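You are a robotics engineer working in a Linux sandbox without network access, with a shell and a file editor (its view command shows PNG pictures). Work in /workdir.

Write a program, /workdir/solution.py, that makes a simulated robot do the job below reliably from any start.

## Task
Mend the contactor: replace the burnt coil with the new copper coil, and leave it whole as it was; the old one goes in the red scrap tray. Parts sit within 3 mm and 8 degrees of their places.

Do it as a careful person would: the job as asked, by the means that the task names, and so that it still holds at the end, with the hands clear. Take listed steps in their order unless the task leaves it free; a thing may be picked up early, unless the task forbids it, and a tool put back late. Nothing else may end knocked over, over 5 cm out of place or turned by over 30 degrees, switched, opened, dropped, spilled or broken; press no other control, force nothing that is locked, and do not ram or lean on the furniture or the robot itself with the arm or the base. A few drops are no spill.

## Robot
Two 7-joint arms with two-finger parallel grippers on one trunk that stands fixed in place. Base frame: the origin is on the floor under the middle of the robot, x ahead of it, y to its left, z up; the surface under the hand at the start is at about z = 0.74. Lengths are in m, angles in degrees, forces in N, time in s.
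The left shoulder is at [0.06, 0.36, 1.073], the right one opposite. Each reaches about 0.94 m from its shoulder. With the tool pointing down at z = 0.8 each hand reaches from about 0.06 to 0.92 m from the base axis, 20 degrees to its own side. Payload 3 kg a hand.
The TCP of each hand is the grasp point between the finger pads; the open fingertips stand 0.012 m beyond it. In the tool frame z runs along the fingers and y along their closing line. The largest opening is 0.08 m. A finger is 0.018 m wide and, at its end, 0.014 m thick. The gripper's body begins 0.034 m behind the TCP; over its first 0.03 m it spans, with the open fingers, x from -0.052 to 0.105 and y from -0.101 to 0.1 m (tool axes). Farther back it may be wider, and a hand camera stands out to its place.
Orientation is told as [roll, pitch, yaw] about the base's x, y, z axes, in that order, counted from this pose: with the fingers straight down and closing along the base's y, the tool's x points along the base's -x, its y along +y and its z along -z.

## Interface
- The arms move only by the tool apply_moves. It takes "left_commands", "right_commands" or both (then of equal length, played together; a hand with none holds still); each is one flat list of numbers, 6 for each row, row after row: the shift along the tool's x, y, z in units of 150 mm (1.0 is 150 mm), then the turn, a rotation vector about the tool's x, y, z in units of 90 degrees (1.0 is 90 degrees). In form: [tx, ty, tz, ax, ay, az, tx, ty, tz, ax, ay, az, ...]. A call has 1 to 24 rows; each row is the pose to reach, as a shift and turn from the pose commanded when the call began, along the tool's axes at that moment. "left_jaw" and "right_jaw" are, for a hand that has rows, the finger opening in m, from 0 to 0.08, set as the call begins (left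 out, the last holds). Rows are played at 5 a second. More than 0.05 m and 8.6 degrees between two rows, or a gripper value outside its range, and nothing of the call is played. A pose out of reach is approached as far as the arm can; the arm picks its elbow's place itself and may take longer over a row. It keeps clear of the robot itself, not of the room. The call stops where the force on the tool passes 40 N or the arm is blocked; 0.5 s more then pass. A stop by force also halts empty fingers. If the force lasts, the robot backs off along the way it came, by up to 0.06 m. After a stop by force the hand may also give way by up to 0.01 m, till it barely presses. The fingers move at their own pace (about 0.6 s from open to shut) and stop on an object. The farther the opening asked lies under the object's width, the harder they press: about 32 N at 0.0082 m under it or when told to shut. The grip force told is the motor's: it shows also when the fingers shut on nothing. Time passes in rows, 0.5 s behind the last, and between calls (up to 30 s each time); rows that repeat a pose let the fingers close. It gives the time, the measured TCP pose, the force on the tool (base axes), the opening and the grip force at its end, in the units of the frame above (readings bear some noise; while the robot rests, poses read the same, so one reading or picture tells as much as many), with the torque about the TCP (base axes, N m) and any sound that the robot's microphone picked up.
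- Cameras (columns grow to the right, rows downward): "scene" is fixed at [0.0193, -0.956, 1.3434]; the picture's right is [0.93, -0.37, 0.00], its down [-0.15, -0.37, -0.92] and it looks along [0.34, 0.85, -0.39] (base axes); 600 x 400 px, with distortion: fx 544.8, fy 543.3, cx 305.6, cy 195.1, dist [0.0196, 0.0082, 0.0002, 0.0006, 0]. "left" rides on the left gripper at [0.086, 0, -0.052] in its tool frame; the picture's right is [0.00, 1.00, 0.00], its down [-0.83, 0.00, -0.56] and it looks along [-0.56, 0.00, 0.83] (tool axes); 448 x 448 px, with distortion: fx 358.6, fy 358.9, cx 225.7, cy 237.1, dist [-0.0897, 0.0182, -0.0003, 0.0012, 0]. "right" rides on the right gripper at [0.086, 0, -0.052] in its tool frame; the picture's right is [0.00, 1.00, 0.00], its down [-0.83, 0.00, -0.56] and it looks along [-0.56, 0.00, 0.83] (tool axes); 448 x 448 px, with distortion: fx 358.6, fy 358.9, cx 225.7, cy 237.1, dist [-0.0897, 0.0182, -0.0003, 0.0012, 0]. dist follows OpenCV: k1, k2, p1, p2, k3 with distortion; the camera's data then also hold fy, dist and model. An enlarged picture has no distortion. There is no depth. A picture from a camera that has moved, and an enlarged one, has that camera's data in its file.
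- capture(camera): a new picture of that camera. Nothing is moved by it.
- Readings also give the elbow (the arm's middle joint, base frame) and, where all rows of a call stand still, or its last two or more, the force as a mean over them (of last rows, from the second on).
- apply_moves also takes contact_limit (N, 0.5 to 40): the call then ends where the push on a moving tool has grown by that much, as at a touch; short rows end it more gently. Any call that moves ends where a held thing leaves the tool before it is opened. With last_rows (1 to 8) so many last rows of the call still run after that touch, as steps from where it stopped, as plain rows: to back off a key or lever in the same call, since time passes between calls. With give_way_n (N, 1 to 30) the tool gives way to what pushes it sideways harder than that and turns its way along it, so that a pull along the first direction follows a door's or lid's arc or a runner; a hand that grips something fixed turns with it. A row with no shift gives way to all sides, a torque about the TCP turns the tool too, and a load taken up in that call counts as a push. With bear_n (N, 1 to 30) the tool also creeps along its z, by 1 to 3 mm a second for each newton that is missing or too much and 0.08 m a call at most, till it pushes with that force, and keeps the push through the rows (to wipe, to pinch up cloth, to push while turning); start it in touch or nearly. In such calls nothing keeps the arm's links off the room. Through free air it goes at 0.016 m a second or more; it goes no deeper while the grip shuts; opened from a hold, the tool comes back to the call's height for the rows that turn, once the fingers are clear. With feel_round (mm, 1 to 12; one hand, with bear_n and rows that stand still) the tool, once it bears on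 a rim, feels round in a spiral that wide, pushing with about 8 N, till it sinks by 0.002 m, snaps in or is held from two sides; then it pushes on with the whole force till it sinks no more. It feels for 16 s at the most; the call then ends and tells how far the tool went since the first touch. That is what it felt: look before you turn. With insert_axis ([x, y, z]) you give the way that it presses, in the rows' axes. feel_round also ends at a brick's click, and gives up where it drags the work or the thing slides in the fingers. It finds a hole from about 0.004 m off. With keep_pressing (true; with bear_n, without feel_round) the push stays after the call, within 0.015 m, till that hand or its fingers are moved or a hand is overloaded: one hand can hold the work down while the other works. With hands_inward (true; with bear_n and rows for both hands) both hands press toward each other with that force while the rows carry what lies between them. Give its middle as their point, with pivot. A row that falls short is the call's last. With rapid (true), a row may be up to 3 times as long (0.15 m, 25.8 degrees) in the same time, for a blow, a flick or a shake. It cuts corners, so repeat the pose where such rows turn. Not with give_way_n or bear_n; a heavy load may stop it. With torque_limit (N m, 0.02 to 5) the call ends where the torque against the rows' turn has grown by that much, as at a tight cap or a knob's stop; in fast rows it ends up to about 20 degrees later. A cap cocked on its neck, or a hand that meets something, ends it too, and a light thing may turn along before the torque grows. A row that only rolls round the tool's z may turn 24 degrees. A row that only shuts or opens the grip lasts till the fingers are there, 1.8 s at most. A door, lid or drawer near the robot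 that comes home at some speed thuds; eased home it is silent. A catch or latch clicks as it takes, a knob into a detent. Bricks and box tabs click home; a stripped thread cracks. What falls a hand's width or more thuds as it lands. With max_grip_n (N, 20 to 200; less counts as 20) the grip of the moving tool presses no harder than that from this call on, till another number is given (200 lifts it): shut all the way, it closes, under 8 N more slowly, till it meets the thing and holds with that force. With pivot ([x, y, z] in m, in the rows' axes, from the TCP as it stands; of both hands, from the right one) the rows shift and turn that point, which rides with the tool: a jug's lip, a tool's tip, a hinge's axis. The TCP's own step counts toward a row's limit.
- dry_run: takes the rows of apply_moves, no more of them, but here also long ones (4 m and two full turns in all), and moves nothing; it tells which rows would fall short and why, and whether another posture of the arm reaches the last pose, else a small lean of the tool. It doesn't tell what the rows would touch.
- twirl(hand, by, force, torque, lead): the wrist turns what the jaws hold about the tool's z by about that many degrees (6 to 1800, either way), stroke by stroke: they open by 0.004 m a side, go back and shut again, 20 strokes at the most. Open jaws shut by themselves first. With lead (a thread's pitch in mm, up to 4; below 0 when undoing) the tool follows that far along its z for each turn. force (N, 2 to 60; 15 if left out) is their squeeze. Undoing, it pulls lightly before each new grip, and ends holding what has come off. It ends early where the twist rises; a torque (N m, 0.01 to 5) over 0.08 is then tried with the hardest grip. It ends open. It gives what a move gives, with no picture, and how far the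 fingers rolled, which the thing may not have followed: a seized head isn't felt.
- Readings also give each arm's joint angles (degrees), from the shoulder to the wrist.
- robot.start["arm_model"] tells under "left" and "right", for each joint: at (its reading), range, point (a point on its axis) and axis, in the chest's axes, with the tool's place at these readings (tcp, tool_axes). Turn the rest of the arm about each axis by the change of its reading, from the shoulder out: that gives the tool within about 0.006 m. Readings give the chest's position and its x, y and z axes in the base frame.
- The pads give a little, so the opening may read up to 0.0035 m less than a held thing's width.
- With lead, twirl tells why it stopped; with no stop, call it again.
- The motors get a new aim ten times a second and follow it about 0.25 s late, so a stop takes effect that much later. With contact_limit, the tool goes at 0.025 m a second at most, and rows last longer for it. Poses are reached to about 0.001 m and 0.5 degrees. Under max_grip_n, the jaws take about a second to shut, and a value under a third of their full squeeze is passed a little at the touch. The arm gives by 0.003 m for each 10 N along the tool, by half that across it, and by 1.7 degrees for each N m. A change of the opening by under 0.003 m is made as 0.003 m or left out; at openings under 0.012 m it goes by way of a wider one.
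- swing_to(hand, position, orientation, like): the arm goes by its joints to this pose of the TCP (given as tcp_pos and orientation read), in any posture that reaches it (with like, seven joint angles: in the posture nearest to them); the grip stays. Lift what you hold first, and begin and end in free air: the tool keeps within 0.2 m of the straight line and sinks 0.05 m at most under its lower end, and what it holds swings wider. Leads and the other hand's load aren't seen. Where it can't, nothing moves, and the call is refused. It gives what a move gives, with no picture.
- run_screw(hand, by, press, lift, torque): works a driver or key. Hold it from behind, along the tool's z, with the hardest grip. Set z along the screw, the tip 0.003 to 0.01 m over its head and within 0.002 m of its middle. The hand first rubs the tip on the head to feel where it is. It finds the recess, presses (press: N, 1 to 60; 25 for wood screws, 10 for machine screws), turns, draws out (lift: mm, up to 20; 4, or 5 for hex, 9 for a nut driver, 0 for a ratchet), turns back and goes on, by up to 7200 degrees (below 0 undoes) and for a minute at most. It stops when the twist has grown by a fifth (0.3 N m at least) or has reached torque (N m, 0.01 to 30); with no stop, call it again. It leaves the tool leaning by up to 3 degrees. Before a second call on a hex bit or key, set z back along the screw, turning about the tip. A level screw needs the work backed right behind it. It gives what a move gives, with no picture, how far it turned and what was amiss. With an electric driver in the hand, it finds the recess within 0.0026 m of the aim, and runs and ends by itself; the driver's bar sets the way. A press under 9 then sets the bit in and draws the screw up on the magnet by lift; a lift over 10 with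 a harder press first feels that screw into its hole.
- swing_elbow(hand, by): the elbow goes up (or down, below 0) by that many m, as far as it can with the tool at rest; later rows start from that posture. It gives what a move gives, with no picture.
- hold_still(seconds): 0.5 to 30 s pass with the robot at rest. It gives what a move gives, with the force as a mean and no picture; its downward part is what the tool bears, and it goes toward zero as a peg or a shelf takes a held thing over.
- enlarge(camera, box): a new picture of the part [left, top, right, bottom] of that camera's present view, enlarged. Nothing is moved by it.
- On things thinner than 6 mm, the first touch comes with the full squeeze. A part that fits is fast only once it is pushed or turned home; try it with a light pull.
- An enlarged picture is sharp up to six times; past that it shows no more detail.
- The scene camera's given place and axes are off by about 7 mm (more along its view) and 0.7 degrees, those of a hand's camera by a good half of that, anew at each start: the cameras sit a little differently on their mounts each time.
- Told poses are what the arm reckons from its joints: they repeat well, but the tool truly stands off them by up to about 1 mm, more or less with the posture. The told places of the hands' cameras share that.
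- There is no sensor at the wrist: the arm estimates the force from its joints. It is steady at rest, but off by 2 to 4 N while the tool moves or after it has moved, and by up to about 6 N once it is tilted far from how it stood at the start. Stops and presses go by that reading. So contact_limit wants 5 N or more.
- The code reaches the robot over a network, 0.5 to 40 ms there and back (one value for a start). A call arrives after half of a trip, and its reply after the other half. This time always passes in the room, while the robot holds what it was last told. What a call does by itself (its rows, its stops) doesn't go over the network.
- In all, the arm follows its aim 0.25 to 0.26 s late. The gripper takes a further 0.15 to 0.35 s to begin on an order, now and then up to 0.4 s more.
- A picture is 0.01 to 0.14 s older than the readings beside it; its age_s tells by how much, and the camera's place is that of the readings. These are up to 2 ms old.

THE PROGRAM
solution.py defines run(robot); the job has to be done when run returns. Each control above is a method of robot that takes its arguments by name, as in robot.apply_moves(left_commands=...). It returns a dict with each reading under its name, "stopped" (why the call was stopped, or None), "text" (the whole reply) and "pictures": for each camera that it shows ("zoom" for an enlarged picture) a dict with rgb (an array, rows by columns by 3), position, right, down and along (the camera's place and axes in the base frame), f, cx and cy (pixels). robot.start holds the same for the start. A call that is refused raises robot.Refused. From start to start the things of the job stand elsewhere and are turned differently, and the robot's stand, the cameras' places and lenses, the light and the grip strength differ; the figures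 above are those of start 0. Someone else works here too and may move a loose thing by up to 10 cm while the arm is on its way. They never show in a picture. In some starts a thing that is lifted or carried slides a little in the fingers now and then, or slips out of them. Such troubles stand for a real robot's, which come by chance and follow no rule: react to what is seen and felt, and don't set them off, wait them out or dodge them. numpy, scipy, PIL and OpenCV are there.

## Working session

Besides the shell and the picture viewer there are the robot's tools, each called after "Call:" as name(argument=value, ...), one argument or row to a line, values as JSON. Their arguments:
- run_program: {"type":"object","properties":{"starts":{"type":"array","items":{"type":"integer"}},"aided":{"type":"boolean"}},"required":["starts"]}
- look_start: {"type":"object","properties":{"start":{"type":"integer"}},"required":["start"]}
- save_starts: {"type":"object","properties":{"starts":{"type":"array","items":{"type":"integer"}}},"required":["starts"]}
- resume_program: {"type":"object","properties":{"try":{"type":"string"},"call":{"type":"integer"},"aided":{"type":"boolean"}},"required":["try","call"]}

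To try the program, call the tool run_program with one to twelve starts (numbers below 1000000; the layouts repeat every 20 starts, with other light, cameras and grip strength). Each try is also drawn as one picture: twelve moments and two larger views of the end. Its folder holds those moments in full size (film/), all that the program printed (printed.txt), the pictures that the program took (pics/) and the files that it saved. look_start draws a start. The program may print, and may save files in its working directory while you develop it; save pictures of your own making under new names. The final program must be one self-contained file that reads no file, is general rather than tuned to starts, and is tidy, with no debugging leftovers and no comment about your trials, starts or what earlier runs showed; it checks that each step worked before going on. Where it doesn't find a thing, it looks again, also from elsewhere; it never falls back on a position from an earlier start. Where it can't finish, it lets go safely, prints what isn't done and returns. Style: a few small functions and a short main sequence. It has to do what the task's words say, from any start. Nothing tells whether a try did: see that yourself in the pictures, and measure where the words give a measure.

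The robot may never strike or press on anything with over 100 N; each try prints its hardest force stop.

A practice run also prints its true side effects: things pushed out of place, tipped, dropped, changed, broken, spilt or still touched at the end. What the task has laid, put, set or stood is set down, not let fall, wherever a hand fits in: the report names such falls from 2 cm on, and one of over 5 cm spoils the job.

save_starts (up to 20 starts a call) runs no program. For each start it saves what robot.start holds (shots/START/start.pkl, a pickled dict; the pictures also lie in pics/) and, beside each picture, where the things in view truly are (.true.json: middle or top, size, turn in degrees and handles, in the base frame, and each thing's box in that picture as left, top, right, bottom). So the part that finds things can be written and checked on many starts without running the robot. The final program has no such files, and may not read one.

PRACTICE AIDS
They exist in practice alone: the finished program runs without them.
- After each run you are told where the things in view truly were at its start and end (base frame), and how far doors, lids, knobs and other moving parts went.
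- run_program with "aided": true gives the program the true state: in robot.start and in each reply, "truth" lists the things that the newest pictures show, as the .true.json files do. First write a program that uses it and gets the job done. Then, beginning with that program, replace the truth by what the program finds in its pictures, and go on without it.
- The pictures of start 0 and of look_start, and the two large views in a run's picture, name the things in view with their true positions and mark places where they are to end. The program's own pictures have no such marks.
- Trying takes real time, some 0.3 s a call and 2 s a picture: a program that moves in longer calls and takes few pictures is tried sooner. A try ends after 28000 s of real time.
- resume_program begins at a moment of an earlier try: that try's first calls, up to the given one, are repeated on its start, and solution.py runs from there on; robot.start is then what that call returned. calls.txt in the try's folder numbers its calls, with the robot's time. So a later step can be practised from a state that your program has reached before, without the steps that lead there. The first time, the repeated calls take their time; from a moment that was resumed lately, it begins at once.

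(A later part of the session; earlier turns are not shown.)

```bash
cd /workdir; cat src/b_see.py
```

```text
# ---------------------------------------------------------------- seeing

# How far a fit may stray: mm along, and degrees about, three axes.
STAYED = (1.5, 1.5, 0.4, 0.2, 0.4, 3)
RESTING = (9, 9, 0.2, 0.1, 0.1, 9)
GRIPPED = (3, 1, 3, 0.2, 3, 0.5)
FREE = (9, 9, 9, 15, 15, 15)

# Turns some 20 degrees apart, for a part that lies askew; half a turn about its z is the same.
TUMBLES = [frame(turn=UP * yaw) @ frame(turn=(lean, 0, 0)) @ frame(turn=UP * spin) for lean in range(0, 181, 18)
           for yaw in np.linspace(0, 360, 1 + int(19 * np.sin(np.radians(lean))), endpoint=False) for spin in range(0, 180, 18)]

Match = collections.namedtuple("Match", "coloured support share pose")


def placed(things):
    return [(thing.solids, thing.pose) for thing in things]


class View:
    """One picture of the hand camera, with its colours sorted and its edges brought out."""

    def __init__(self, picture, mount, riders):
        self.mount = mount      # the camera's error on its mount, shared by all views
        self.riders = riders    # the fingers and what they hold: pairs of boxes and their pose
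        self.told = frame(picture["position"])
        self.told[:3, :3] = np.c_[picture["right"], picture["down"], picture["along"]]
        self.f, self.centre = picture["f"], np.array([picture["cx"], picture["cy"]])
        self.rgb = picture["rgb"].astype(np.float32) + 4
        self.size = np.array(self.rgb.shape[1::-1])
        soft = cv2.GaussianBlur(np.sqrt(self.rgb), (0, 0), 0.8)
        self.slope = (cv2.Sobel(soft, -1, 1, 0) + 1j * cv2.Sobel(soft, -1, 0, 1)) / 8
        self.faint = max(0.15, 2.5 * np.median(norm(self.slope, axis=2)))
        self.lines = (self.slope ** 2).sum(2)
        self.power = (abs(self.slope) ** 2).sum(2)
        self.tint = np.log(cv2.GaussianBlur(self.rgb, (0, 0), 1.2))
        self.tint = self.tint[..., [0, 2]] - self.tint[..., 1:2]

    def sort_colours(self, bench_tint):
        red, blue = np.moveaxis(self.tint - bench_tint, 2, 0)
        kinds = [np.hypot(red, blue) < 0.1, (blue > 0.3) & (red < 0.1), (red > 0.5) & (blue < -0.2), red > 0.7]
        self.colour = np.select(kinds, [GREEN, BLUE, COPPER, RED], GREY)

    @property
    def camera(self):
        return self.told @ self.mount

    def project(self, points):
        seen = carried(inv(self.camera), points)
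        return seen[..., :2] / seen[..., 2:].clip(0.01) * self.f + self.centre

    def on_level(self, pixel, z):
        """Where a pixel's ray meets that height."""
        camera = self.camera
        ray = camera[:3, :3] @ np.r_[(pixel - self.centre) / self.f, 1]
        return camera[:3, 3] + ray * (z - camera[2, 3]) / ray[2]

    def at(self, image, pixels):
        """An image's values at these pixels; zero outside it."""
        column, row = np.moveaxis(np.rint(pixels).clip(-1, self.size).astype(int) + 1, -1, 0)
        return np.pad(image, 1)[row, column]

    def edges(self, thing, pose, others=()):
        """The points of a thing's edges that show: their places, pixels, normals and weights.

        A normal is a complex number, one pixel long, or longer where the edge is very near.
        """
        points, tangents = carried(pose, thing.points), thing.tangents @ pose[:3, :3].T
        eye, weights = self.camera[:3, 3], 1
        if thing.wire:
            points, tangents, weights = self.wire_edges(thing, pose, points, tangents)
        pixels = self.project(points)
        along = (self.project(points + tangents * 1e-4) - pixels) @ [1, 1j] + 1e-12
        weights = weights * norm(np.cross(tangents, points - eye), axis=1) / norm(points - eye, axis=1)
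        shown = (weights > 0.3) & ((pixels > 3) & (pixels < self.size - 4)).all(1)
        for solids, place in [(thing.solids, pose)] * (not thing.wire) + self.in_front(thing) + placed(others):
            shown &= ~hidden(points, eye, solids, place)
        coarseness = (0.4 * MM * self.f / norm(points - eye, axis=1)).clip(1)
        return points[shown], pixels[shown], (1j * along / abs(along) * coarseness)[shown], weights[shown]

    def wire_edges(self, thing, pose, points, tangents):
        """Both sides of a spring's end turns. Its outline counts in full, the rest of the nearer turn by half."""
        eye = self.camera[:3, 3]
        aside = np.cross(tangents, points - eye)
        aside *= thing.wire / norm(aside, axis=1)[:, None]
        points = np.vstack([points + aside, points - aside])
        weights = 0.5 * np.tile(thing.points[:, 2] * (pose[:3, 2] @ (eye - pose[:3, 3])) > 0, 2)
        weights[cv2.convexHull(np.float32(self.project(points)), returnPoints=False)] = 1
        return points, np.vstack([tangents] * 2), weights

    def in_front(self, thing):
        return [rider for rider in self.riders if rider[0] is not thing.solids]

    def cover(self, placed, margin=0):
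        """The pixels that boxes cover, from pairs of boxes and their pose."""
        mask = np.zeros(self.rgb.shape[:2], np.uint8)
        for solids, pose in placed:
            for solid in solids:
                outline = self.project(carried(pose, corners(solid))).clip(-5000, 5000)
                cv2.fillConvexPoly(mask, cv2.convexHull(np.rint(outline).astype(np.int32)), 1)
        return cv2.dilate(mask, np.ones((2 * margin + 1,) * 2, np.uint8)) > 0

    def unclaimed(self, others):
        """1 where no edge of the other things runs, else 0."""
        mask = np.ones(self.rgb.shape[:2], np.uint8)
        for other in others:
            points, pixels, normals, _ = self.edges(other, other.pose, [o for o in others if o is not other])
            reach = 0.0013 * self.f / norm(points - self.camera[:3, 3], axis=1) / abs(normals)
            for pixel, half in zip(pixels, np.c_[-normals.imag, normals.real] * reach[:, None]):
                cv2.line(mask, *[tuple(np.rint(pixel + s * half).astype(int).tolist()) for s in (-1, 1)], 0, 3)
        return mask

    def nearest_edges(self, pixels, normals, reach):
        """How far along each normal the nearest clear edge lies, and how clear it is (0 to 1)."""
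        offsets = np.arange(-reach - 0.5, reach + 0.75, 0.5)
        places = (pixels @ [1, 1j])[:, None] + normals[:, None] * offsets
        lines, power = (ndimage.map_coordinates(a, [places.imag, places.real], order=1, mode="nearest")
                        for a in (self.lines, self.power))
        across = (lines * (normals.conj() / normals)[:, None]).real
        clear = across.clip(0) / (power + self.faint ** 2)
        peak = (across[:, 1:-1] > across[:, :-2]) & (across[:, 1:-1] >= across[:, 2:])
        liking = peak * clear[:, 1:-1] * across[:, 1:-1].clip(0) ** 0.2 * np.exp(-(offsets[1:-1] / reach) ** 2)
        rows, best = np.arange(len(pixels)), liking.argmax(1) + 1
        left, middle, right = (across[rows, best + k] for k in (-1, 0, 1))
        fine = 0.25 * (right - left) / (2 * middle - left - right).clip(1e-9)
        return offsets[best] + fine.clip(-0.25, 0.25), clear[rows, best] * peak[rows, best - 1]


def search(thing, views, shapes, places, others, count):
    """The few best poses among those made of every shape (a pose about the origin) at every place."""
    middle = places.mean(0)
    scores = np.zeros((len(shapes), len(places)))
    for view in views:
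        free = view.unclaimed(others)
        blur = max(1.3, 0.6 * MM * view.f / norm(middle - view.camera[:3, 3]))
        lines, power = (ndimage.gaussian_filter(image * free, blur) for image in (view.lines, view.power))
        shifts = (2 * np.rint((view.project(places) - view.project(middle[None])) / 2)).astype(int).clip(-300, 300)
        field = np.pad(lines / (power + view.faint ** 2), 300).astype(np.complex64)
        shifts, spread = np.unique(shifts @ [1, field.shape[1]], return_inverse=True)
        for k, shape in enumerate(shapes):
            _, pixels, normals, weights = view.edges(thing, moved(shape, middle))
            cells = np.rint(pixels + 300).astype(int) @ [1, field.shape[1]]
            match = (weights * normals.conj() / normals).astype(np.complex64) @ field.take(cells[:, None] + shifts)
            scores[k] += match.real[spread] - 0.2 * weights.sum()
    found = []
    for k in np.argsort(-scores.max(1)):
        pose = moved(shapes[k], places[scores[k].argmax()])
        if all(differ(pose, other, 0.005, 12) for other in found):
            found.append(pose)
        if len(found) == count:
            break
    return found


def refine(thing, views, guess, slack, others, axes=np.eye(3)):
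    """Fits the edges; slack is how far the pose may stray along (mm) and about (degrees) each of the axes."""
    slack = np.r_[np.multiply(slack[:3], MM), np.radians(slack[3:])]
    change = np.zeros(6)
    pose = guess
    for reach in (6, 5, 4, 3, 2.5, 2):
        slopes, misses, trust = [], [], []
        for view in views:
            points, pixels, normals, weights = view.edges(thing, pose, others)
            miss, clear = view.nearest_edges(pixels, normals, reach)
            push = np.stack([((view.project(points + 1e-4 * a) - pixels) @ [1, 1j] / normals).real / 1e-4 for a in axes.T], 1)
            slopes.append(np.c_[push, np.cross((points - pose[:3, 3]) @ axes, push)] * slack)
            misses.append(miss)
            trust.append(clear * weights)
        slopes, misses, trust = np.vstack(slopes), np.concatenate(misses), np.concatenate(trust)
        step = np.zeros(6)
        for _ in range(4):
            weighted = slopes.T * trust / (1 + ((misses - slopes @ step) / (reach / 3)) ** 2) / 2
            step = np.linalg.solve(weighted @ slopes + np.eye(6), weighted @ misses - change)
        change += step
        pose = moved(guess, axes @ (change * slack)[:3], axes @ np.degrees(change * slack)[3:])
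    return pose


def rate(thing, views, pose, others):
    """Whether a thing's colours show at a pose, how much edge speaks for it, and what share of its edges."""
    support, weight, colours = 0, 1e-9, np.zeros(5)
    for view in views:
        _, pixels, normals, weights = view.edges(thing, pose, others)
        miss, clear = view.nearest_edges(pixels, normals, 2.5)
        weights = weights * view.at(view.unclaimed(others), pixels)
        support += weights @ (clear * np.exp(-(miss / 1.8) ** 2))
        weight += weights.sum()
        shape = view.cover([(thing.solids, pose)]) & ~view.cover(view.in_front(thing))
        colours += np.bincount(view.colour[shape], minlength=5)
    coloured = all(colours[kind] >= least * colours.sum() for kind, least in thing.colours.items())
    return Match(coloured, support - 0.3 * weight, support / max(weight, 15), pose)


def best(matches):
    return max(matches, key=lambda match: match[:2])


def fit(thing, views, guesses, slack, others, axes=np.eye(3)):
    """The best match that any of the guesses leads to."""
    return best([rate(thing, views, refine(thing, views, guess, slack, others, axes), others) for guess in guesses])


def follow(thing, view, others, reach, spin, slack, axes=np.eye(3)):
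    """The best match near a thing's last pose. Unless another is clearly better, it has stayed as it was."""
    stayed = fit(thing, [view], [thing.pose], np.minimum(slack, STAYED), others, axes)
    shapes = spun(moved(thing.pose, -thing.pose[:3, 3]), range(-12, 13, 3), spin)
    guesses = search(thing, [view], shapes, thing.pose[:3, 3] + lattice(reach, MM) @ axes.T, others, 3)
    shifted = fit(thing, [view], guesses, slack, others, axes)
    margin = 0.06 + 0.025 * norm((shifted.pose - thing.pose)[:3, 3]) / MM
    better = shifted.support > stayed.support + margin * abs(stayed.support) and shifted.share > stayed.share
    return shifted if better else stayed


def propped(thing, pose, others):
    """Whether a thing can lie so: not sunk into the bench, and touching something else."""
    points = carried(pose, np.vstack([skin(solid, 0.004) for solid in thing.solids]))
    for solids, place in placed(others):
        inside = carried(inv(place), points)[:, None]
        if norm(np.maximum(solids[:, 0] - inside, inside - solids[:, 1]).clip(0), axis=2).min() < 0.004:
            return points[:, 2].min() > BENCH - 0.003
    return False


def seen(match):
    return match.coloured and match.share > 0.5


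def blobs(thing, view, others, count):
    """Where patches of a thing's size and colours lie that nothing known accounts for."""
    known = view.cover(placed(others), 2)
    blind = view.cover(view.riders, 8)
    own = np.isin(view.colour, list(thing.colours)) & ~known & ~blind
    width = thing.half.mean() * view.f / (view.camera[2, 3] - BENCH)
    standing_out = ndimage.gaussian_filter(np.float32(own), 0.6 * width) - ndimage.gaussian_filter(np.float32(own | blind), 1.3 * width)
    rows, columns = np.nonzero((standing_out == ndimage.maximum_filter(standing_out, int(2 * width))) & (standing_out > 0.05))
    best = np.argsort(-standing_out[rows, columns])[:count]
    return [view.on_level(np.array([columns[k], rows[k]]), BENCH + thing.half[2]) for k in best]


def solve_mount(whole, looks):
    """The camera's error on its mount and the contactor's pose, from its corners' pixels in several views."""
    slack = np.array([5 * MM] * 3 + [0.4] * 3 + [1, 1, 90])

    def unpack(x):
        x = x * slack
        return frame(x[:3], x[3:6]), moved(whole.pose, (x[6], x[7], 0), UP * x[8])

    def misses(x):
        mount, pose = unpack(x)
        errors = [x]
        for view, look in looks.items():
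            seen = carried(inv(view.told @ mount) @ pose, whole.corners)
            error = (seen[:, :2] - (look - view.centre) / view.f * seen[:, 2:]) / MM
            errors += [error.mean(0) / 0.5, (error - error.mean(0)).ravel() / 0.2 / len(error) ** 0.5]
        return np.concatenate(errors)

    return unpack(least_squares(misses, np.zeros(9), loss="soft_l1", f_scale=3).x)
```

```bash
cd /workdir; cat src/c_plan.py
```

```text
# ---------------------------------------------------------------- planning

DOWN = frame(turn=(0, 180, 0))      # the tool with its fingers straight down
HALF_TURN = frame(turn=(0, 0, 180))
HAND = np.vstack([skin(solid, 0.012) for solid in (
    box(21, 102, -50, -34), box(32, 102, -105, -50), box(10, 102, -115, -60, x=-42), box(55, 55, -230, -105),
    box(45, 85, -150, -110, x=45))] + [
    MM * np.array([[x, y, z] for x, z in ((98, -50), (105, -68), (87, -52), (76, -58), (62, -72), (46, -82))
                   for y in (-13, 0, 13)])])

Grip = collections.namedtuple("Grip", "number tool width cost fits")


class Reach:
    """The arm's joints, to tell which poses it reaches with room to spare."""

    def __init__(self, start):
        model = start["arm_model"]["left"]
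        chest, tool = frame(start["chest position"]), frame(model["tcp"])
        chest[:3, :3], tool[:3, :3] = np.transpose(start["chest axes"]), np.transpose(model["tool_axes"])
        self.points, self.axes = carried(chest, np.array(model["point"])), model["axis"] @ chest[:3, :3].T
        self.tool, self.at = chest @ tool, np.radians(model["at"])
        self.low, self.high = np.transpose(model["range"]) + [[15, 10, 15, 32, 15, 6, 14], [-15, -10, -15, -14, -15, -10, -14]]
        self.shoulder = self.points[0, :2]

    def bearing(self, pose):
        x, y = pose[:2, 3] - self.shoulder
        return np.degrees(np.arctan2(y, x))

    def twist(self, pose):
        """How far the tool is turned about the vertical from the middle of the wrist's range."""
        return (np.degrees(np.arctan2(-pose[0, 1], pose[1, 1])) - self.bearing(pose) + 225) % 360 - 180

    def posture(self, pose):
        """The joint angles for a pose with the elbow up, or None if they come near their limits."""
        if not 0.3 < norm((pose[:3, 3] - 0.2 * pose[:3, 2])[:2] - self.shoulder) < 0.8:
            return None
        angles = np.radians([-self.bearing(pose), 25, 0, 125, 0, 30, self.twist(pose) - 45])
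        for _ in range(40):
            link, lines = np.eye(4), []
            for axis, point, angle in zip(self.axes, self.points, angles - self.at):
                lines.append((link[:3, :3] @ axis, link[:3, :3] @ point + link[:3, 3]))
                joint = np.eye(4)
                joint[:3, :3] = cv2.Rodrigues(axis * angle)[0]
                joint[:3, 3] = point - joint[:3, :3] @ point
                link = link @ joint
            tool, (axes, points) = link @ self.tool, np.swapaxes(lines, 0, 1)
            miss = np.r_[pose[:3, 3] - tool[:3, 3], np.radians(turn_between(tool, pose)), -angles[2]]
            if norm(miss) < 0.001:
                angles = np.degrees(angles)
                return angles if ((self.low < angles) & (angles < self.high)).all() else None
            slopes = np.vstack([np.cross(axes, tool[:3, 3] - points).T, axes.T, np.eye(7)[2]])
            step = np.linalg.solve(slopes.T @ slopes + 1e-4 * np.eye(7), slopes.T @ miss)
            angles += step / max(1, abs(step).max() / 0.3)
        return None

    def works_at(self, pose):
        """Whether it reaches the pose and the one from which it comes down to it."""
        return self.posture(pose) is not None and self.posture(moved(pose, 0.06 * UP)) is not None

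    def line(self, start, goal):
        """Poses from one to the other that keep off the shoulder and turn the way that the wrist can."""
        headings = [self.twist(pose) + self.bearing(pose) - 45 for pose in (start, goal)]
        leans = [moved(pose, turn=-UP * heading) for pose, heading in zip((start, goal), headings)]
        shift, turn, lean = goal[:3, 3] - start[:3, 3], headings[1] - headings[0], turn_between(*leans)
        nearest = min(0.39, *[norm(pose[:2, 3] - self.shoulder) for pose in (start, goal)])
        poses = []
        for part in np.linspace(0, 1, int(max(norm(shift) / 0.015, (abs(turn) + norm(lean)) / 6)) + 2):
            pose = moved(moved(leans[0], part * shift, part * lean), turn=UP * (headings[0] + part * turn))
            out = pose[:2, 3] - self.shoulder
            pose[:2, 3] = self.shoulder + out * max(1, nearest / norm(out))
            poses.append(pose)
        return np.array(poses)


class Chart:
    """Where the bench is bare, cell by cell.

    Whatever else stands there, the leaflet above all, is a steep hill that rises from
    the foot that it turns to the middle of the work; its other sides are cliffs.
    """

    CELL, CORNER, SHAPE = 0.0025, np.array([-0.1, -0.7]), (480, 600)

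    def __init__(self, views, things, middle):
        cells = grid(*[np.arange(n) for n in self.SHAPE]) * self.CELL + self.CORNER
        bare = np.zeros(len(cells), bool)
        for view in views:
            bench = (view.colour == GREEN) | view.cover(placed(things), 6)
            bare |= view.at(bench, view.project(np.c_[cells, np.full(len(cells), BENCH)]))
        labels, _ = ndimage.label(ndimage.binary_closing(ndimage.binary_opening(bare.reshape(self.SHAPE)), iterations=2))
        bare = labels == np.bincount(labels[labels > 0]).argmax()
        outline = np.argwhere(bare)
        air = self.filled(np.vstack([outline, self.index(np.array([[0, -0.3], [0, 0.3]]))])) & ~self.filled(outline)
        flat = bare | ndimage.binary_dilation(air, iterations=3)
        outward = np.stack(np.gradient(ndimage.gaussian_filter(np.float32(flat), 4)), -1)
        inward = (middle - cells).reshape(*self.SHAPE, 2)
        facing = (outward * inward).sum(2) > 0.4 * norm(outward, axis=2) * norm(inward, axis=2)
        solid = ndimage.binary_fill_holes(flat)
        sides = solid & ~ndimage.binary_erosion(solid) & ~facing
        feet = flat & ~ndimage.binary_erosion(flat) & ~sides
        raised, rise = ~flat | (self.distance(sides) < 0.025), -2 * self.CELL * np.hypot(*np.mgrid[-1:2, -1:2])
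        heights = np.where(feet, 0, 0.28)
        for _ in range(56):
            heights = np.where(raised, ndimage.grey_erosion(heights, structure=rise), heights)
        self.room, self.hills = self.distance(~bare), BENCH + raised * heights

    def distance(self, cells):
        return ndimage.distance_transform_edt(~cells) * self.CELL

    def index(self, points):
        return np.rint((points[..., :2] - self.CORNER) / self.CELL).astype(np.int32).clip(0, np.subtract(self.SHAPE, 1))

    def at(self, image, points):
        return image[tuple(np.moveaxis(self.index(points), -1, 0))]

    def filled(self, cells):
        return cv2.fillConvexPoly(np.zeros(self.SHAPE, np.uint8), cv2.convexHull(np.int32(cells[:, ::-1])), 1) > 0


class Ground:
    """The heights of the bench and of the given things on it."""

    def __init__(self, chart, things):
        self.chart = chart
        heights = chart.hills.copy()
        for thing in things:
            points = carried(thing.pose, np.vstack([skin(solid, 0.002) for solid in thing.solids]))
            np.maximum.at(heights, tuple(chart.index(points).T), points[:, 2])
        self.heights = ndimage.grey_dilation(heights, footprint=ndimage.generate_binary_structure(2, 1))
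        self.widened = ndimage.grey_dilation(heights, 7)

    def headroom(self, tools, gap, load=None):
        """How far each of these tool poses could sink before the hand, or its load, comes too close."""
        tips = np.vstack([skin(solid, 0.005) for solid in fingers(gap)])
        rooms = []
        for points, heights in ((tips, self.heights), (HAND, self.widened), (load, self.widened)):
            if points is not None:
                points = carried(tools, points)
                rooms.append((points[..., 2] - self.chart.at(heights, points)).min(-1))
        return np.min(rooms, 0)

    def clears(self, tools, grip):
        return self.headroom(tools, opening(grip)) > 1.2 * MM


def opening(grip):
    return min(0.08, grip.width + 0.014)


@functools.cache
def grips(part):
    """Ways to hold a part, as the tool's pose in its axes, the plainest first.

    Only those that take it straight from above, across its short side, are used to fit it.
    """
    top = max(high[2] for low, high in part.solids if high[1] == part.half[1] or high[0] == part.half[0])
    half = np.r_[part.half[:2], (top + part.half[2]) / 2]
    heart, depth = UP * (top - half[2]), top - part.grip
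    found = []
    ways = list(itertools.product((0, 180, 90, 270), range(-175, 181, 5), range(-2, 5)))
    for yaw, lean, extra in ways + [(yaw, 0, 0) for yaw in range(0, 360, 30) if part.wire and yaw % 90]:
        axes = frame(turn=UP * yaw) @ DOWN @ frame(turn=(0, lean, 0))
        back = -axes[:3, 2]
        skin_at = (half / abs(back).clip(1e-9)).min()
        out = skin_at - depth + 3 * MM * extra
        if max(0, ((part.corners - heart) @ back).max() - 0.028) <= out <= skin_at + 5.1 * MM:
            cost = abs(lean) / 2 + 2 * abs(extra) + (8 if yaw % 180 and not part.wire else 0)
            found.append(Grip(len(found), moved(axes, heart + out * back), np.ptp(part.corners @ axes[:3, 1]), cost, cost == 0))
    return sorted(found, key=lambda grip: grip.cost)


def level(tool):
    """Whether the tool points down well enough to work on the bench."""
    return tool[2, 2] < -0.55 and abs(tool[2, 1]) < 0.6


@functools.cache
def stages(part):
    """The ways to lay a part on the bench, nearest to upright first.

    Each comes with the grips that can lay it so, and those of them that take it on toward being fitted.
    """
    found, onward = [], {grip.number for grip in grips(part) if grip.fits}
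    for rest in part.rests[:2]:
        able = [grip for grip in grips(part) if level(rest @ grip.tool) and
                carried(rest @ grip.tool, np.vstack([HAND, *map(corners, fingers(opening(grip)))]))[:, 2].min() > 1.3 * MM]
        found.append((rest, able, [grip for grip in able if grip.number in onward]))
        onward = {grip.number for grip in able}
    return found
```

```bash
cd /workdir; cat src/d_job.py
```

```text
# ---------------------------------------------------------------- moving

class Arm:
    """One arm: its last readings, and the pose that it is commanded to."""

    def __init__(self, robot, side):
        self.robot, self.side, self.heard = robot, side, ""
        self.read(robot.start)
        self.aim, self.doubt = self.pose, 1

    def read(self, reply):
        self.pose = frame(reply[self.side + "_tcp_pos"]) @ DOWN
        self.pose = moved(self.pose, turn=Rotation.from_euler("xyz", reply[self.side + "_orientation"], True).as_rotvec(True))
        self.gap = reply[self.side + "_finger_gap"]
        self.heard += str(reply.get("heard", ""))

    def play(self, poses, jaw=None, **options):
        """Moves through the poses. Tells why it did not get to the last one, or None if it did."""
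        for first in range(0, len(poses), 24):
            batch = poses[first:first + 24]
            rows = [np.r_[(inv(self.aim) @ pose)[:3, 3] / 0.15, turn_between(self.aim, pose) @ self.aim[:3, :3] / 90] for pose in batch]
            orders = {self.side + "_commands": np.ravel(rows).tolist(), **options}
            if jaw is not None:
                orders[self.side + "_jaw"] = float(jaw)
            reply = self.robot.apply_moves(**orders)
            self.read(reply)
            if reply["stopped"] or "bear_n" in options or differ(self.pose, batch[-1], 0.004, 2.5):
                self.aim, self.doubt = self.pose, 1
                return reply["stopped"] or "the arm fell short"
            share = self.doubt / (1 + self.doubt)
            self.aim = moved(batch[-1], share * (self.pose - batch[-1])[:3, 3], share * turn_between(batch[-1], self.pose))
            self.doubt = share + 0.005
        return None

    def go(self, *goals, step=0.02, wait=0, **options):
        """Moves in straight lines from goal to goal, then waits for so many rows."""
        poses, start = [], self.aim
        for goal in goals:
            shift, turn = (goal - start)[:3, 3], turn_between(start, goal)
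            count = int(max(norm(shift) / step, norm(turn) / 8)) + 1
            poses += [moved(start, shift * k / count, turn * k / count) for k in range(1, count + 1)]
            start = goal
        return self.play(poses + [start] * wait, **options)


# ---------------------------------------------------------------- the job

SURVEY = [(0.42, 0.3, 15), (0.42, 0.1, 0), (0.42, -0.05, -15)]      # x, y and heading of the first looks
FURTHER = [(0.45, 0.42, 35), (0.55, 0.15, 0), (0.4, -0.2, -35)]
NUDGES = [(0, 0), (0, 0.8), (0, -0.8), (0.8, 0), (-0.8, 0), (0.9, 0.9), (-0.9, -0.9), (-0.9, 0.9), (0.9, -0.9),
          (0, 1.7), (0, -1.7), (1.7, 0), (-1.7, 0)]                 # mm


class Job:
    def __init__(self, robot):
        self.robot, self.arm, self.reach = robot, Arm(robot, "left"), Reach(robot.start)
        self.base, self.tray, self.burnt, self.parts = make_things()
        self.hood = self.parts[-1]
        self.things = [self.base, self.tray, self.burnt, *self.parts]
        self.mount, self.tint, self.chart = np.eye(4), None, None
        self.held, self.grip = None, None
        self.snapped, self.misfits = True, 0

    def others(self, thing=None):
        return [t for t in self.things if t.pose is not None and t is not thing and t is not self.held]

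    # ---- getting about

    def go(self, *goals, **options):
        stop = self.arm.go(*goals, **options)
        self.check_grip()
        if stop:
            raise Mishap(stop)

    def check_grip(self):
        if self.held:
            self.held.pose = self.arm.pose @ inv(self.grip.tool)
            if abs(self.arm.gap - self.grip.width) > 0.005:
                lost, self.held = self.held, None
                self.doubt_near(lost)
                raise Mishap(f"the {lost.name} is not in the fingers")

    def doubt_near(self, part):
        for thing in self.others(self.base):
            if norm((thing.pose - part.pose)[:2, 3]) < 0.06 + thing.radius:
                thing.sure = False

    def lifted(self, tools):
        """How high these tool poses have to be for the hand and its load to pass over everything."""
        load = None
        if self.held:
            load = carried(inv(self.grip.tool), np.vstack([skin(solid, 0.006) for solid in self.held.solids]))
        room = Ground(self.chart, self.others()).headroom(tools, self.arm.gap, load)
        return tools[..., 2, 3] - room + (0.012 if self.held else 0.025)

    def travel(self, goal, **options):
        """Goes to the goal, or as near over it as is clear. A load is kept low, the empty hand high."""
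        path = self.reach.line(self.arm.aim, goal)
        floor = min(path[0, 2, 3], path[-1, 2, 3])
        if not self.held and norm((goal - path[0])[:2, 3]) > 0.03:
            floor = max(floor, BENCH + 0.12)
        heights, apart = self.lifted(path).clip(floor), abs(np.arange(len(path)) - np.arange(len(path))[:, None])
        path[:, 2, 3] = (heights - 0.018 * (apart - 1).clip(0)).max(1)
        end = moved(goal, UP * max(0, self.lifted(goal) - goal[2, 3]))
        if path[0, 2, 3] > self.arm.aim[2, 3] + 0.003:
            self.go(path[0], step=0.012 if self.held else 0.03)
        self.go(*(path if self.held else path[::2]), path[-1], end, step=0.025 if self.held else 0.045, wait=1, **options)

    # ---- looking

    def look(self):
        riders = [(fingers(self.arm.gap), self.arm.pose)] + placed([self.held] if self.held else [])
        picture = self.robot.enlarge(camera="left", box=[0, 0, 448, 448])["pictures"]["zoom"]
        view = View(picture, self.mount, riders)
        if self.tint is None:
            tints = view.tint[(view.tint[..., 0] < -0.08) & (view.tint[..., 1] < -0.05)]
            self.tint = np.median(tints, 0)
        view.sort_colours(self.tint)
        return view

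    def survey(self, stations):
        views = []
        for x, y, heading in stations:
            station = moved(moved(DOWN, (x, y, 1.15), (0, 12, 0)), turn=UP * heading)
            if self.chart:
                self.travel(station)
            else:
                self.go(moved(self.arm.aim, UP * (1.15 - self.arm.aim[2, 3])), station, step=0.045, wait=1)
            views.append(self.look())
        return views

    def look_at(self, point, headings, distance):
        """Pictures of a point, taken with about these headings and from at least that far, as far as the arm can."""
        ground, views = Ground(self.chart, self.others()), []
        for heading in headings:
            for far, turn in itertools.product((1, 1.3, 1.7, 2.2), (0, -20, 20, -45, 45, -90, 90)):
                back = far * distance * np.array([0.56, 0, -0.83]) - (0.086, 0, -0.052)
                tool = moved(DOWN, point, UP * (heading + turn)) @ frame(back)
                if ground.headroom(tool, 0.08) > 0.025 and self.reach.posture(tool) is not None:
                    self.travel(tool, jaw=None if self.held else 0.08)
                    views.append(self.look())
                    break
        return views or self.survey([(0.42, point[1], 0)])

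    def heading(self):
        return np.degrees(np.arctan2(-self.arm.aim[0, 1], self.arm.aim[1, 1]))

    def lying_at(self, thing, views, point, rests, slack=RESTING):
        """The best match for a thing that lies on the bench near a point."""
        shapes = [shape for rest in rests for shape in spun(rest, range(0, 180 if abs(rest[2, 2]) > 0.99 else 360, 6))]
        places = np.r_[point[:2], BENCH] + lattice((0.026, 0.026, 0), 0.002)
        others = self.others(thing)
        return fit(thing, views, search(thing, views, shapes, places, others, 2 + 2 * len(rests)), slack, others)

    def sightings(self, thing, views, rests):
        """Where a thing may lie, by pictures from afar, the likeliest first."""
        points = [(view, point) for view in views for point in blobs(thing, view, self.others(thing), 3)]
        matches = [self.lying_at(thing, [view], point, rests, (9, 9, 4, 0.1, 0.1, 9)) for view, point in points]
        if self.chart:
            highest = BENCH + 0.02 + (2 * thing.radius if thing.pose is None else 0)
            matches = [match for match in matches if self.chart.at(self.chart.hills, match.pose[:3, 3]) < highest]
        return sorted(matches, key=lambda match: (not seen(match), -match.support))

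    def inspect(self, thing, point):
        """The best match for a thing near a point, from two close pictures, whichever way it lies."""
        middle = self.reach.bearing(frame(point)) - 45
        turn = -70 if (self.heading() - middle + 180) % 360 > 180 else 70
        views = self.look_at(point, (self.heading(), self.heading() + turn), 0.12 + 1.8 * thing.radius)
        others = self.others(thing)
        match = self.lying_at(thing, views, point, thing.rests)
        if thing.pose is not None:
            match = best([match, fit(thing, views, [thing.pose, self.seat(thing)], RESTING, others)])
        if thing is self.tray or all(norm(point[:2] - t.pose[:2, 3]) > t.radius + thing.radius + 0.02 for t in others):
            return match
        askew = [fit(thing, views, [match.pose], FREE, others)]
        if not (askew[0].coloured and askew[0].share > 0.68):
            places = np.r_[point[:2], BENCH + 0.05] + lattice((0.036, 0.036, 0.048), 0.003)
            askew += [fit(thing, views, [guess], FREE, others) for guess in search(thing, views, TUMBLES, places, others, 20)]
        needed = match.support + 0.12 * abs(match.support) if match.coloured else 0
        return best([match] + [other for other in askew if other.support > needed and propped(thing, other.pose, others)])

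    def find(self, thing, views=()):
        """Finds a thing: where it was last, then round about, then anywhere on the bench."""
        last, tried = thing.pose, []
        looks = [lambda: views or self.look_at(np.r_[last[:2, 3], BENCH], [self.heading()], 0.33),
                 lambda: self.survey(SURVEY), lambda: self.survey(FURTHER)]
        for look in looks:
            wide = look()
            matches = self.sightings(thing, wide, thing.rests)
            stayed = [] if last is None else [fit(thing, wide, [last], STAYED, self.others(thing))]
            points = [match.pose[:3, 3] for match in stayed + matches if seen(match)][:3]
            if last is not None:
                points += [last[:3, 3], np.r_[self.base.pose[:2, 3], BENCH + 0.04]]
            for point in points + [match.pose[:3, 3] for match in matches[:2]]:
                if all(norm(point[:2] - other[:2]) > 0.02 for other in tried):
                    tried.append(point)
                    match = self.inspect(thing, point)
                    if seen(match):
                        thing.pose, thing.sure = thing.nearest(match.pose, np.eye(4) if last is None else last), True
                        return
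        raise Stuck(f"the {thing.name} is nowhere to be seen")

    def track(self, thing, view):
        """Brings a thing's pose up to date from a picture; a mishap if it is no longer about there."""
        match = follow(thing, view, self.others(thing), (0.008, 0.008, 0), UP * (not thing.wire), RESTING)
        if not seen(match):
            thing.sure = False
            raise Mishap(f"the {thing.name} is not where it was")
        thing.pose, thing.sure = match.pose, True

    def get_bearings(self):
        """Charts the bench, finds the things, and learns how the camera sits by looking at the contactor from all round."""
        whole = closed_contactor(self.base, self.hood)
        views, matches = [], []
        for stations in (SURVEY, FURTHER):
            if not any(seen(match) and match.share > 0.65 for match in matches):
                views += self.survey(stations)
                matches = self.sightings(whole, views, whole.rests)
        if not any(seen(match) and match.share > 0.65 for match in matches):
            raise Stuck("the contactor is nowhere to be seen")
        whole.pose = moved(matches[0].pose, UP * (BENCH + whole.half[2] - matches[0].pose[2, 3]))
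        self.put_together(whole)
        self.chart = Chart(views, self.others(), whole.pose[:2, 3])
        looks = {}
        middle = self.reach.bearing(whole.pose) - 45
        for source in views + [middle + turn for turn in (120, 40, -120, -40)]:
            view = source if source in views else self.look_at(whole.pose[:3, 3], [source], 0.2)[0]
            shapes = spun(moved(whole.pose, -whole.pose[:3, 3]), (-3, 0, 3))
            guesses = search(whole, [view], shapes, whole.pose[:3, 3] + lattice((0.024, 0.024, 0.012), 0.0015), [], 2)
            match = fit(whole, [view], [whole.pose, *guesses], (9, 9, 9, 1, 1, 3), [])
            if match.share > 0.65:
                looks[view] = view.project(carried(match.pose, whole.corners))
                self.mount[:], whole.pose = solve_mount(whole, looks)
        if sum(view not in views for view in looks) < 3:
            raise Stuck("the contactor could not be measured")
        self.put_together(whole)
        for thing in (self.tray, self.parts[0]):
            self.find(thing, views)
        self.chart = Chart(views, self.others(), whole.pose[:2, 3])

    def put_together(self, whole):
        self.base.pose = moved(whole.pose, UP * (self.base.half[2] - whole.half[2]))
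        for part in (self.burnt, *self.parts[1:]):
            part.pose, part.sure = self.seat(part), True

    # ---- where things are to go

    def seat(self, part):
        return moved(self.base.pose, UP * (part.seat - self.base.half[2]))

    def guided_seat(self, part):
        """A part's seat, allowing for the play of the part that guides it."""
        coil, _, core, carrier, _ = self.parts
        guide = {core: coil, carrier: core}.get(part)
        if guide is None or not self.seated(guide):
            return self.seat(part)
        return moved(self.seat(part), 0.6 * (guide.pose - self.seat(guide))[:3, 3] * (1, 1, 0))

    def seated(self, part):
        seat, limit = self.seat(part), 0.0016 if part.wire else 0.002
        if part.wire:
            return norm((part.pose - seat)[:3, 3]) < limit and abs(part.pose[2, 2]) > 0.995
        return not (differ(part.pose, seat, limit, 4) and differ(part.pose, seat @ HALF_TURN, limit, 4))

    def on_base(self, part):
        """Whether a part sits in the contactor, or lies on or against it."""
        x, y, _ = (inv(self.base.pose) @ part.pose)[:3, 3]
        return abs(x) < 0.05 and abs(y) < 0.04

    def scrapped(self):
        inside = abs(carried(inv(self.tray.pose) @ self.burnt.pose, self.burnt.corners)[:, :2]) < self.tray.half[:2]
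        return self.held is not self.burnt and inside.all() and tilt(self.burnt.pose) < 10

    def tray_places(self):
        floor = moved(self.tray.pose, UP * (0.004 + self.burnt.half[2] - self.tray.half[2]))
        shifts = sorted(lattice((0.02, 0.03, 0), 0.01), key=norm)
        turn = turn_between(self.tray.pose, self.burnt.pose)[2]
        return [moved(floor @ frame(shift), turn=UP * (turn + extra)) for shift in shifts for extra in (0, 30, -30, 60, -60, 90, -90, 180)]

    def bench_places(self, part, rest):
        """Places to lay a part: well clear of the other things and the bench's edges, in easy reach, and near."""
        spots = np.r_[self.base.pose[:2, 3], BENCH] + lattice((0.3, 0.39, 0), 0.015)
        out = norm(spots[:, :2] - self.reach.shoulder, axis=1)
        rooms = [np.ones(len(spots)), (self.chart.at(self.chart.room, spots) - part.radius) / 0.06, (out - 0.33) / 0.11, (0.76 - out) / 0.1]
        for other in self.others(part):
            wanted = 0.09 if self.hood in (part, other) else 0.045
            rooms.append((norm(spots[:, :2] - other.pose[:2, 3], axis=1) - part.radius - other.radius) / wanted)
        room = np.min(rooms, 0)
        merit = room - 0.5 * norm(spots[:, :2] - part.pose[:2, 3], axis=1)
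        order = [k for k in np.argsort(-merit)[:150] if room[k] > 0.2]
        yaw = turn_between(rest, part.pose)[2] if tilt(part.pose) > 45 else np.degrees(np.arctan2(part.pose[1, 0], part.pose[0, 0]))
        places = [(abs(turn) / 1500 - merit[k], k, turn) for k in order for turn in range(-150, 181, 30)]
        return [moved(rest, spots[k], UP * (yaw + turn)) for _, k, turn in sorted(places)]

    def plan(self, part, where):
        """The grip to take and the pose to put the part in: where it is to go, or else on the bench on its way there."""
        ground = Ground(self.chart, self.others(part))

        def works(pose, grip):
            return level(pose @ grip.tool) and ground.clears(pose @ grip.tool, grip) and self.reach.works_at(pose @ grip.tool)

        def first_place(places, grip, onward):
            clear = ground.clears(np.array(places) @ grip.tool, grip) if places else []
            return next((place for place in itertools.islice(itertools.compress(places, clear), 200)
                         if works(place, grip) and any(works(place, after) for after in onward)), None)

        def choices(allowed):
            if self.held:
                return [self.grip for grip in allowed if grip.number == self.grip.number]
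            ranked = sorted(allowed, key=lambda grip: grip.cost + abs(self.reach.twist(part.pose @ grip.tool)) / 100)
            return itertools.islice((grip for grip in ranked if works(part.pose, grip)), 25)

        seats = spun(self.guided_seat(part), range(0, 360, 360 if part is self.hood else 30 if part.wire else 180))
        routes = []
        if where == "seat":
            routes += [(stages(part)[0][2], lambda seat=seat: [seat], None) for seat in seats]
        elif where == "tray":
            routes.append((stages(part)[0][1], self.tray_places, None))
        for rest, able, onward in stages(part):
            if part is self.hood and rest is part.rests[0]:
                onward = [grip for grip in onward if self.reach.works_at(seats[0] @ grip.tool)]
            routes.append((able, functools.partial(self.bench_places, part, rest), onward[:12]))
        for allowed, places, onward in routes:
            places = places()
            for grip in choices(allowed):
                place = first_place(places, grip, onward or [grip])
                if place is not None:
                    return grip, place, "bench" if onward else where
        raise Stuck(f"there is no way to take the {part.name} to the {where}")

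    # ---- handling

    def take(self, part, grip):
        self.travel(moved(part.pose @ grip.tool, 0.06 * UP), jaw=opening(grip))
        for above in (0.06, 0):
            before = part.pose
            self.track(part, self.look())
            if differ(before, part.pose, 0.004 if above else 0.002, 180 if part.wire else 4):
                raise Mishap(f"the {part.name} has moved")
            if above:
                tool = part.pose @ grip.tool
                across = tool[:3, 1] * tool[2, 1]
                self.go(moved(tool, 0.035 * (UP - across)))
                self.arm.go(tool, step=0.005, wait=1, contact_limit=7)
                if differ(self.arm.pose, tool, 0.0025, 3):
                    self.doubt_near(part)
                    raise Mishap(f"something is in the way of the fingers at the {part.name}")
        self.arm.go(jaw=0, wait=7, max_grip_n=part.squeeze)
        in_hand = inv(self.arm.pose) @ part.pose
        nominal = inv(grip.tool)
        self.held, self.grip = part, grip._replace(tool=inv(moved(nominal, (in_hand - nominal)[:3, 3] * (1, 0, 1))))
        self.snapped &= part is not self.hood
        self.check_grip()

    def feel_grip(self, view):
        """Sees how the held part lies in the fingers."""
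        axes = self.arm.pose[:3, :3]
        match = follow(self.held, view, [], (0.008, 0, 0.008), axes[:, 1], GRIPPED, axes)
        if seen(match):
            self.held.pose, self.grip = match.pose, self.grip._replace(tool=inv(match.pose) @ self.arm.pose)

    def lower(self, place, force=6):
        """Lowers the held part till it touches, and tells how far over its place it then is."""
        tool = place @ self.grip.tool
        self.go(moved(tool, UP * max(self.arm.aim[2, 3] - tool[2, 3], 0)))
        self.arm.go(moved(tool, -0.0005 * UP), step=0.003, wait=1, contact_limit=force)
        self.check_grip()
        return (self.held.pose - place)[2, 3]

    def insert(self, place):
        """Lowers the held part into its seat; where it catches, lifts it a little and tries close by."""
        short = self.lower(place)
        for nudge in NUDGES:
            if short < 0.002:
                break
            self.go(moved(self.arm.aim, 0.004 * UP), wait=1)
            self.feel_grip(self.look())
            short = self.lower(place @ frame(MM * np.r_[nudge, 0]), 10)
        return short

    def let_go(self):
        self.held = None
        self.arm.go(jaw=self.arm.gap + 0.001, wait=3)
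        self.arm.go(jaw=opening(self.grip), wait=4)
        self.arm.go(moved(self.arm.aim, 0.06 * UP), step=0.015, wait=1)

    def put(self, place, where):
        part = self.held
        self.travel(place @ self.grip.tool)
        view = self.look()
        self.feel_grip(view)
        if where == "tray":
            before = self.tray.pose
            self.track(self.tray, view)
            place = self.tray.pose @ inv(before) @ place
        self.arm.heard = ""
        short = self.insert(place) if where == "seat" else self.lower(place)
        if short > (0.002 if where == "seat" else 0.005):
            self.misfits += 1
            self.doubt_near(part)
            raise Mishap(f"the {part.name} stops {short / MM:.0f} mm over its place")
        if where == "seat" and part is self.hood:
            self.press_home()
        self.misfits = 0
        self.let_go()
        part.pose = moved(place, (part.pose - place)[:3, 3] * (1, 1, 0))
        self.track(part, self.look())

    def press_home(self):
        for force in (15, 24, 30):
            self.arm.go(wait=6, bear_n=force)
            if "snap" in self.arm.heard:
                self.snapped = True
                return

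    # ---- what to do next

    def next_move(self):
        """The part to move next and where to, or None when all is done."""
        if self.held:
            part = self.held
        elif not self.scrapped():
            part = self.burnt
        else:
            part = next((p for p in self.parts if not self.seated(p) or (p is self.hood and not self.snapped)), None)
        if part is None:
            return None
        later = self.parts if part is self.burnt else self.parts[self.parts.index(part) + 1:]
        in_the_way = [p for p in later if self.on_base(p)]
        if in_the_way and not self.held:
            return max(in_the_way, key=lambda p: carried(p.pose, p.corners)[:, 2].max() + (0.01 if p is self.hood else 0)), "bench"
        if part is self.burnt:
            return part, "tray"
        ready = self.scrapped() and all(self.seated(p) for p in self.parts[:self.parts.index(part)])
        return part, "seat" if ready and not in_the_way and self.misfits < 2 else "bench"

    def in_doubt(self):
        """A thing whose place is not sure and that can be seen: of those in the contactor, only the topmost."""
        stack = sorted((p for p in self.others(self.base) if self.on_base(p)), key=lambda p: p.pose[2, 3] + (0.04 if p is self.hood else 0))
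        doubted = [t for t in self.others(self.base) if not t.sure and t not in stack[:-1]]
        if self.held:
            return self.tray if self.tray in doubted and self.held is self.burnt else None
        return min(doubted, key=lambda t: norm((t.pose - self.arm.pose)[:3, 3]), default=None)

    def step(self):
        """Does the next thing that is to be done; tells whether there was one."""
        thing = self.in_doubt()
        if thing:
            self.find(thing)
            return True
        move = self.next_move()
        if move:
            grip, place, where = self.plan(*move)
            if not self.held:
                self.take(move[0], grip)
            self.put(place, where)
            return True
        view = self.look_at(self.burnt.pose[:3, 3], [self.heading()], 0.25)[0]
        self.track(self.tray, view)
        self.track(self.burnt, view)
        return not self.scrapped()

    def hands_clear(self):
        if self.held:
            self.lower(moved(self.held.pose, -0.15 * UP))
            self.let_go()
        self.arm.go(moved(self.arm.aim, UP * max(0, 1.0 - self.arm.aim[2, 3])), step=0.04)


def run(robot):
    spare = Arm(robot, "right")
    spare.go(moved(spare.aim, UP * (1.13 - spare.aim[2, 3])), moved(DOWN, (0.35, -0.45, 1.13)), step=0.045)
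    job = Job(robot)
    try:
        job.get_bearings()
        for _ in range(60):
            try:
                if not job.step():
                    print("The contactor is mended and the burnt coil is in the scrap tray.")
                    break
            except Mishap as mishap:
                print(f"Trying again: {mishap}.")
                if not job.held:
                    job.arm.go(jaw=max(job.arm.gap, opening(job.grip)) if job.grip else 0.08, wait=2)
        else:
            raise Stuck("too many tries")
    except (Stuck, Mishap, robot.Refused) as reason:
        print(f"Not finished: {reason}.")
    job.hands_clear()
```

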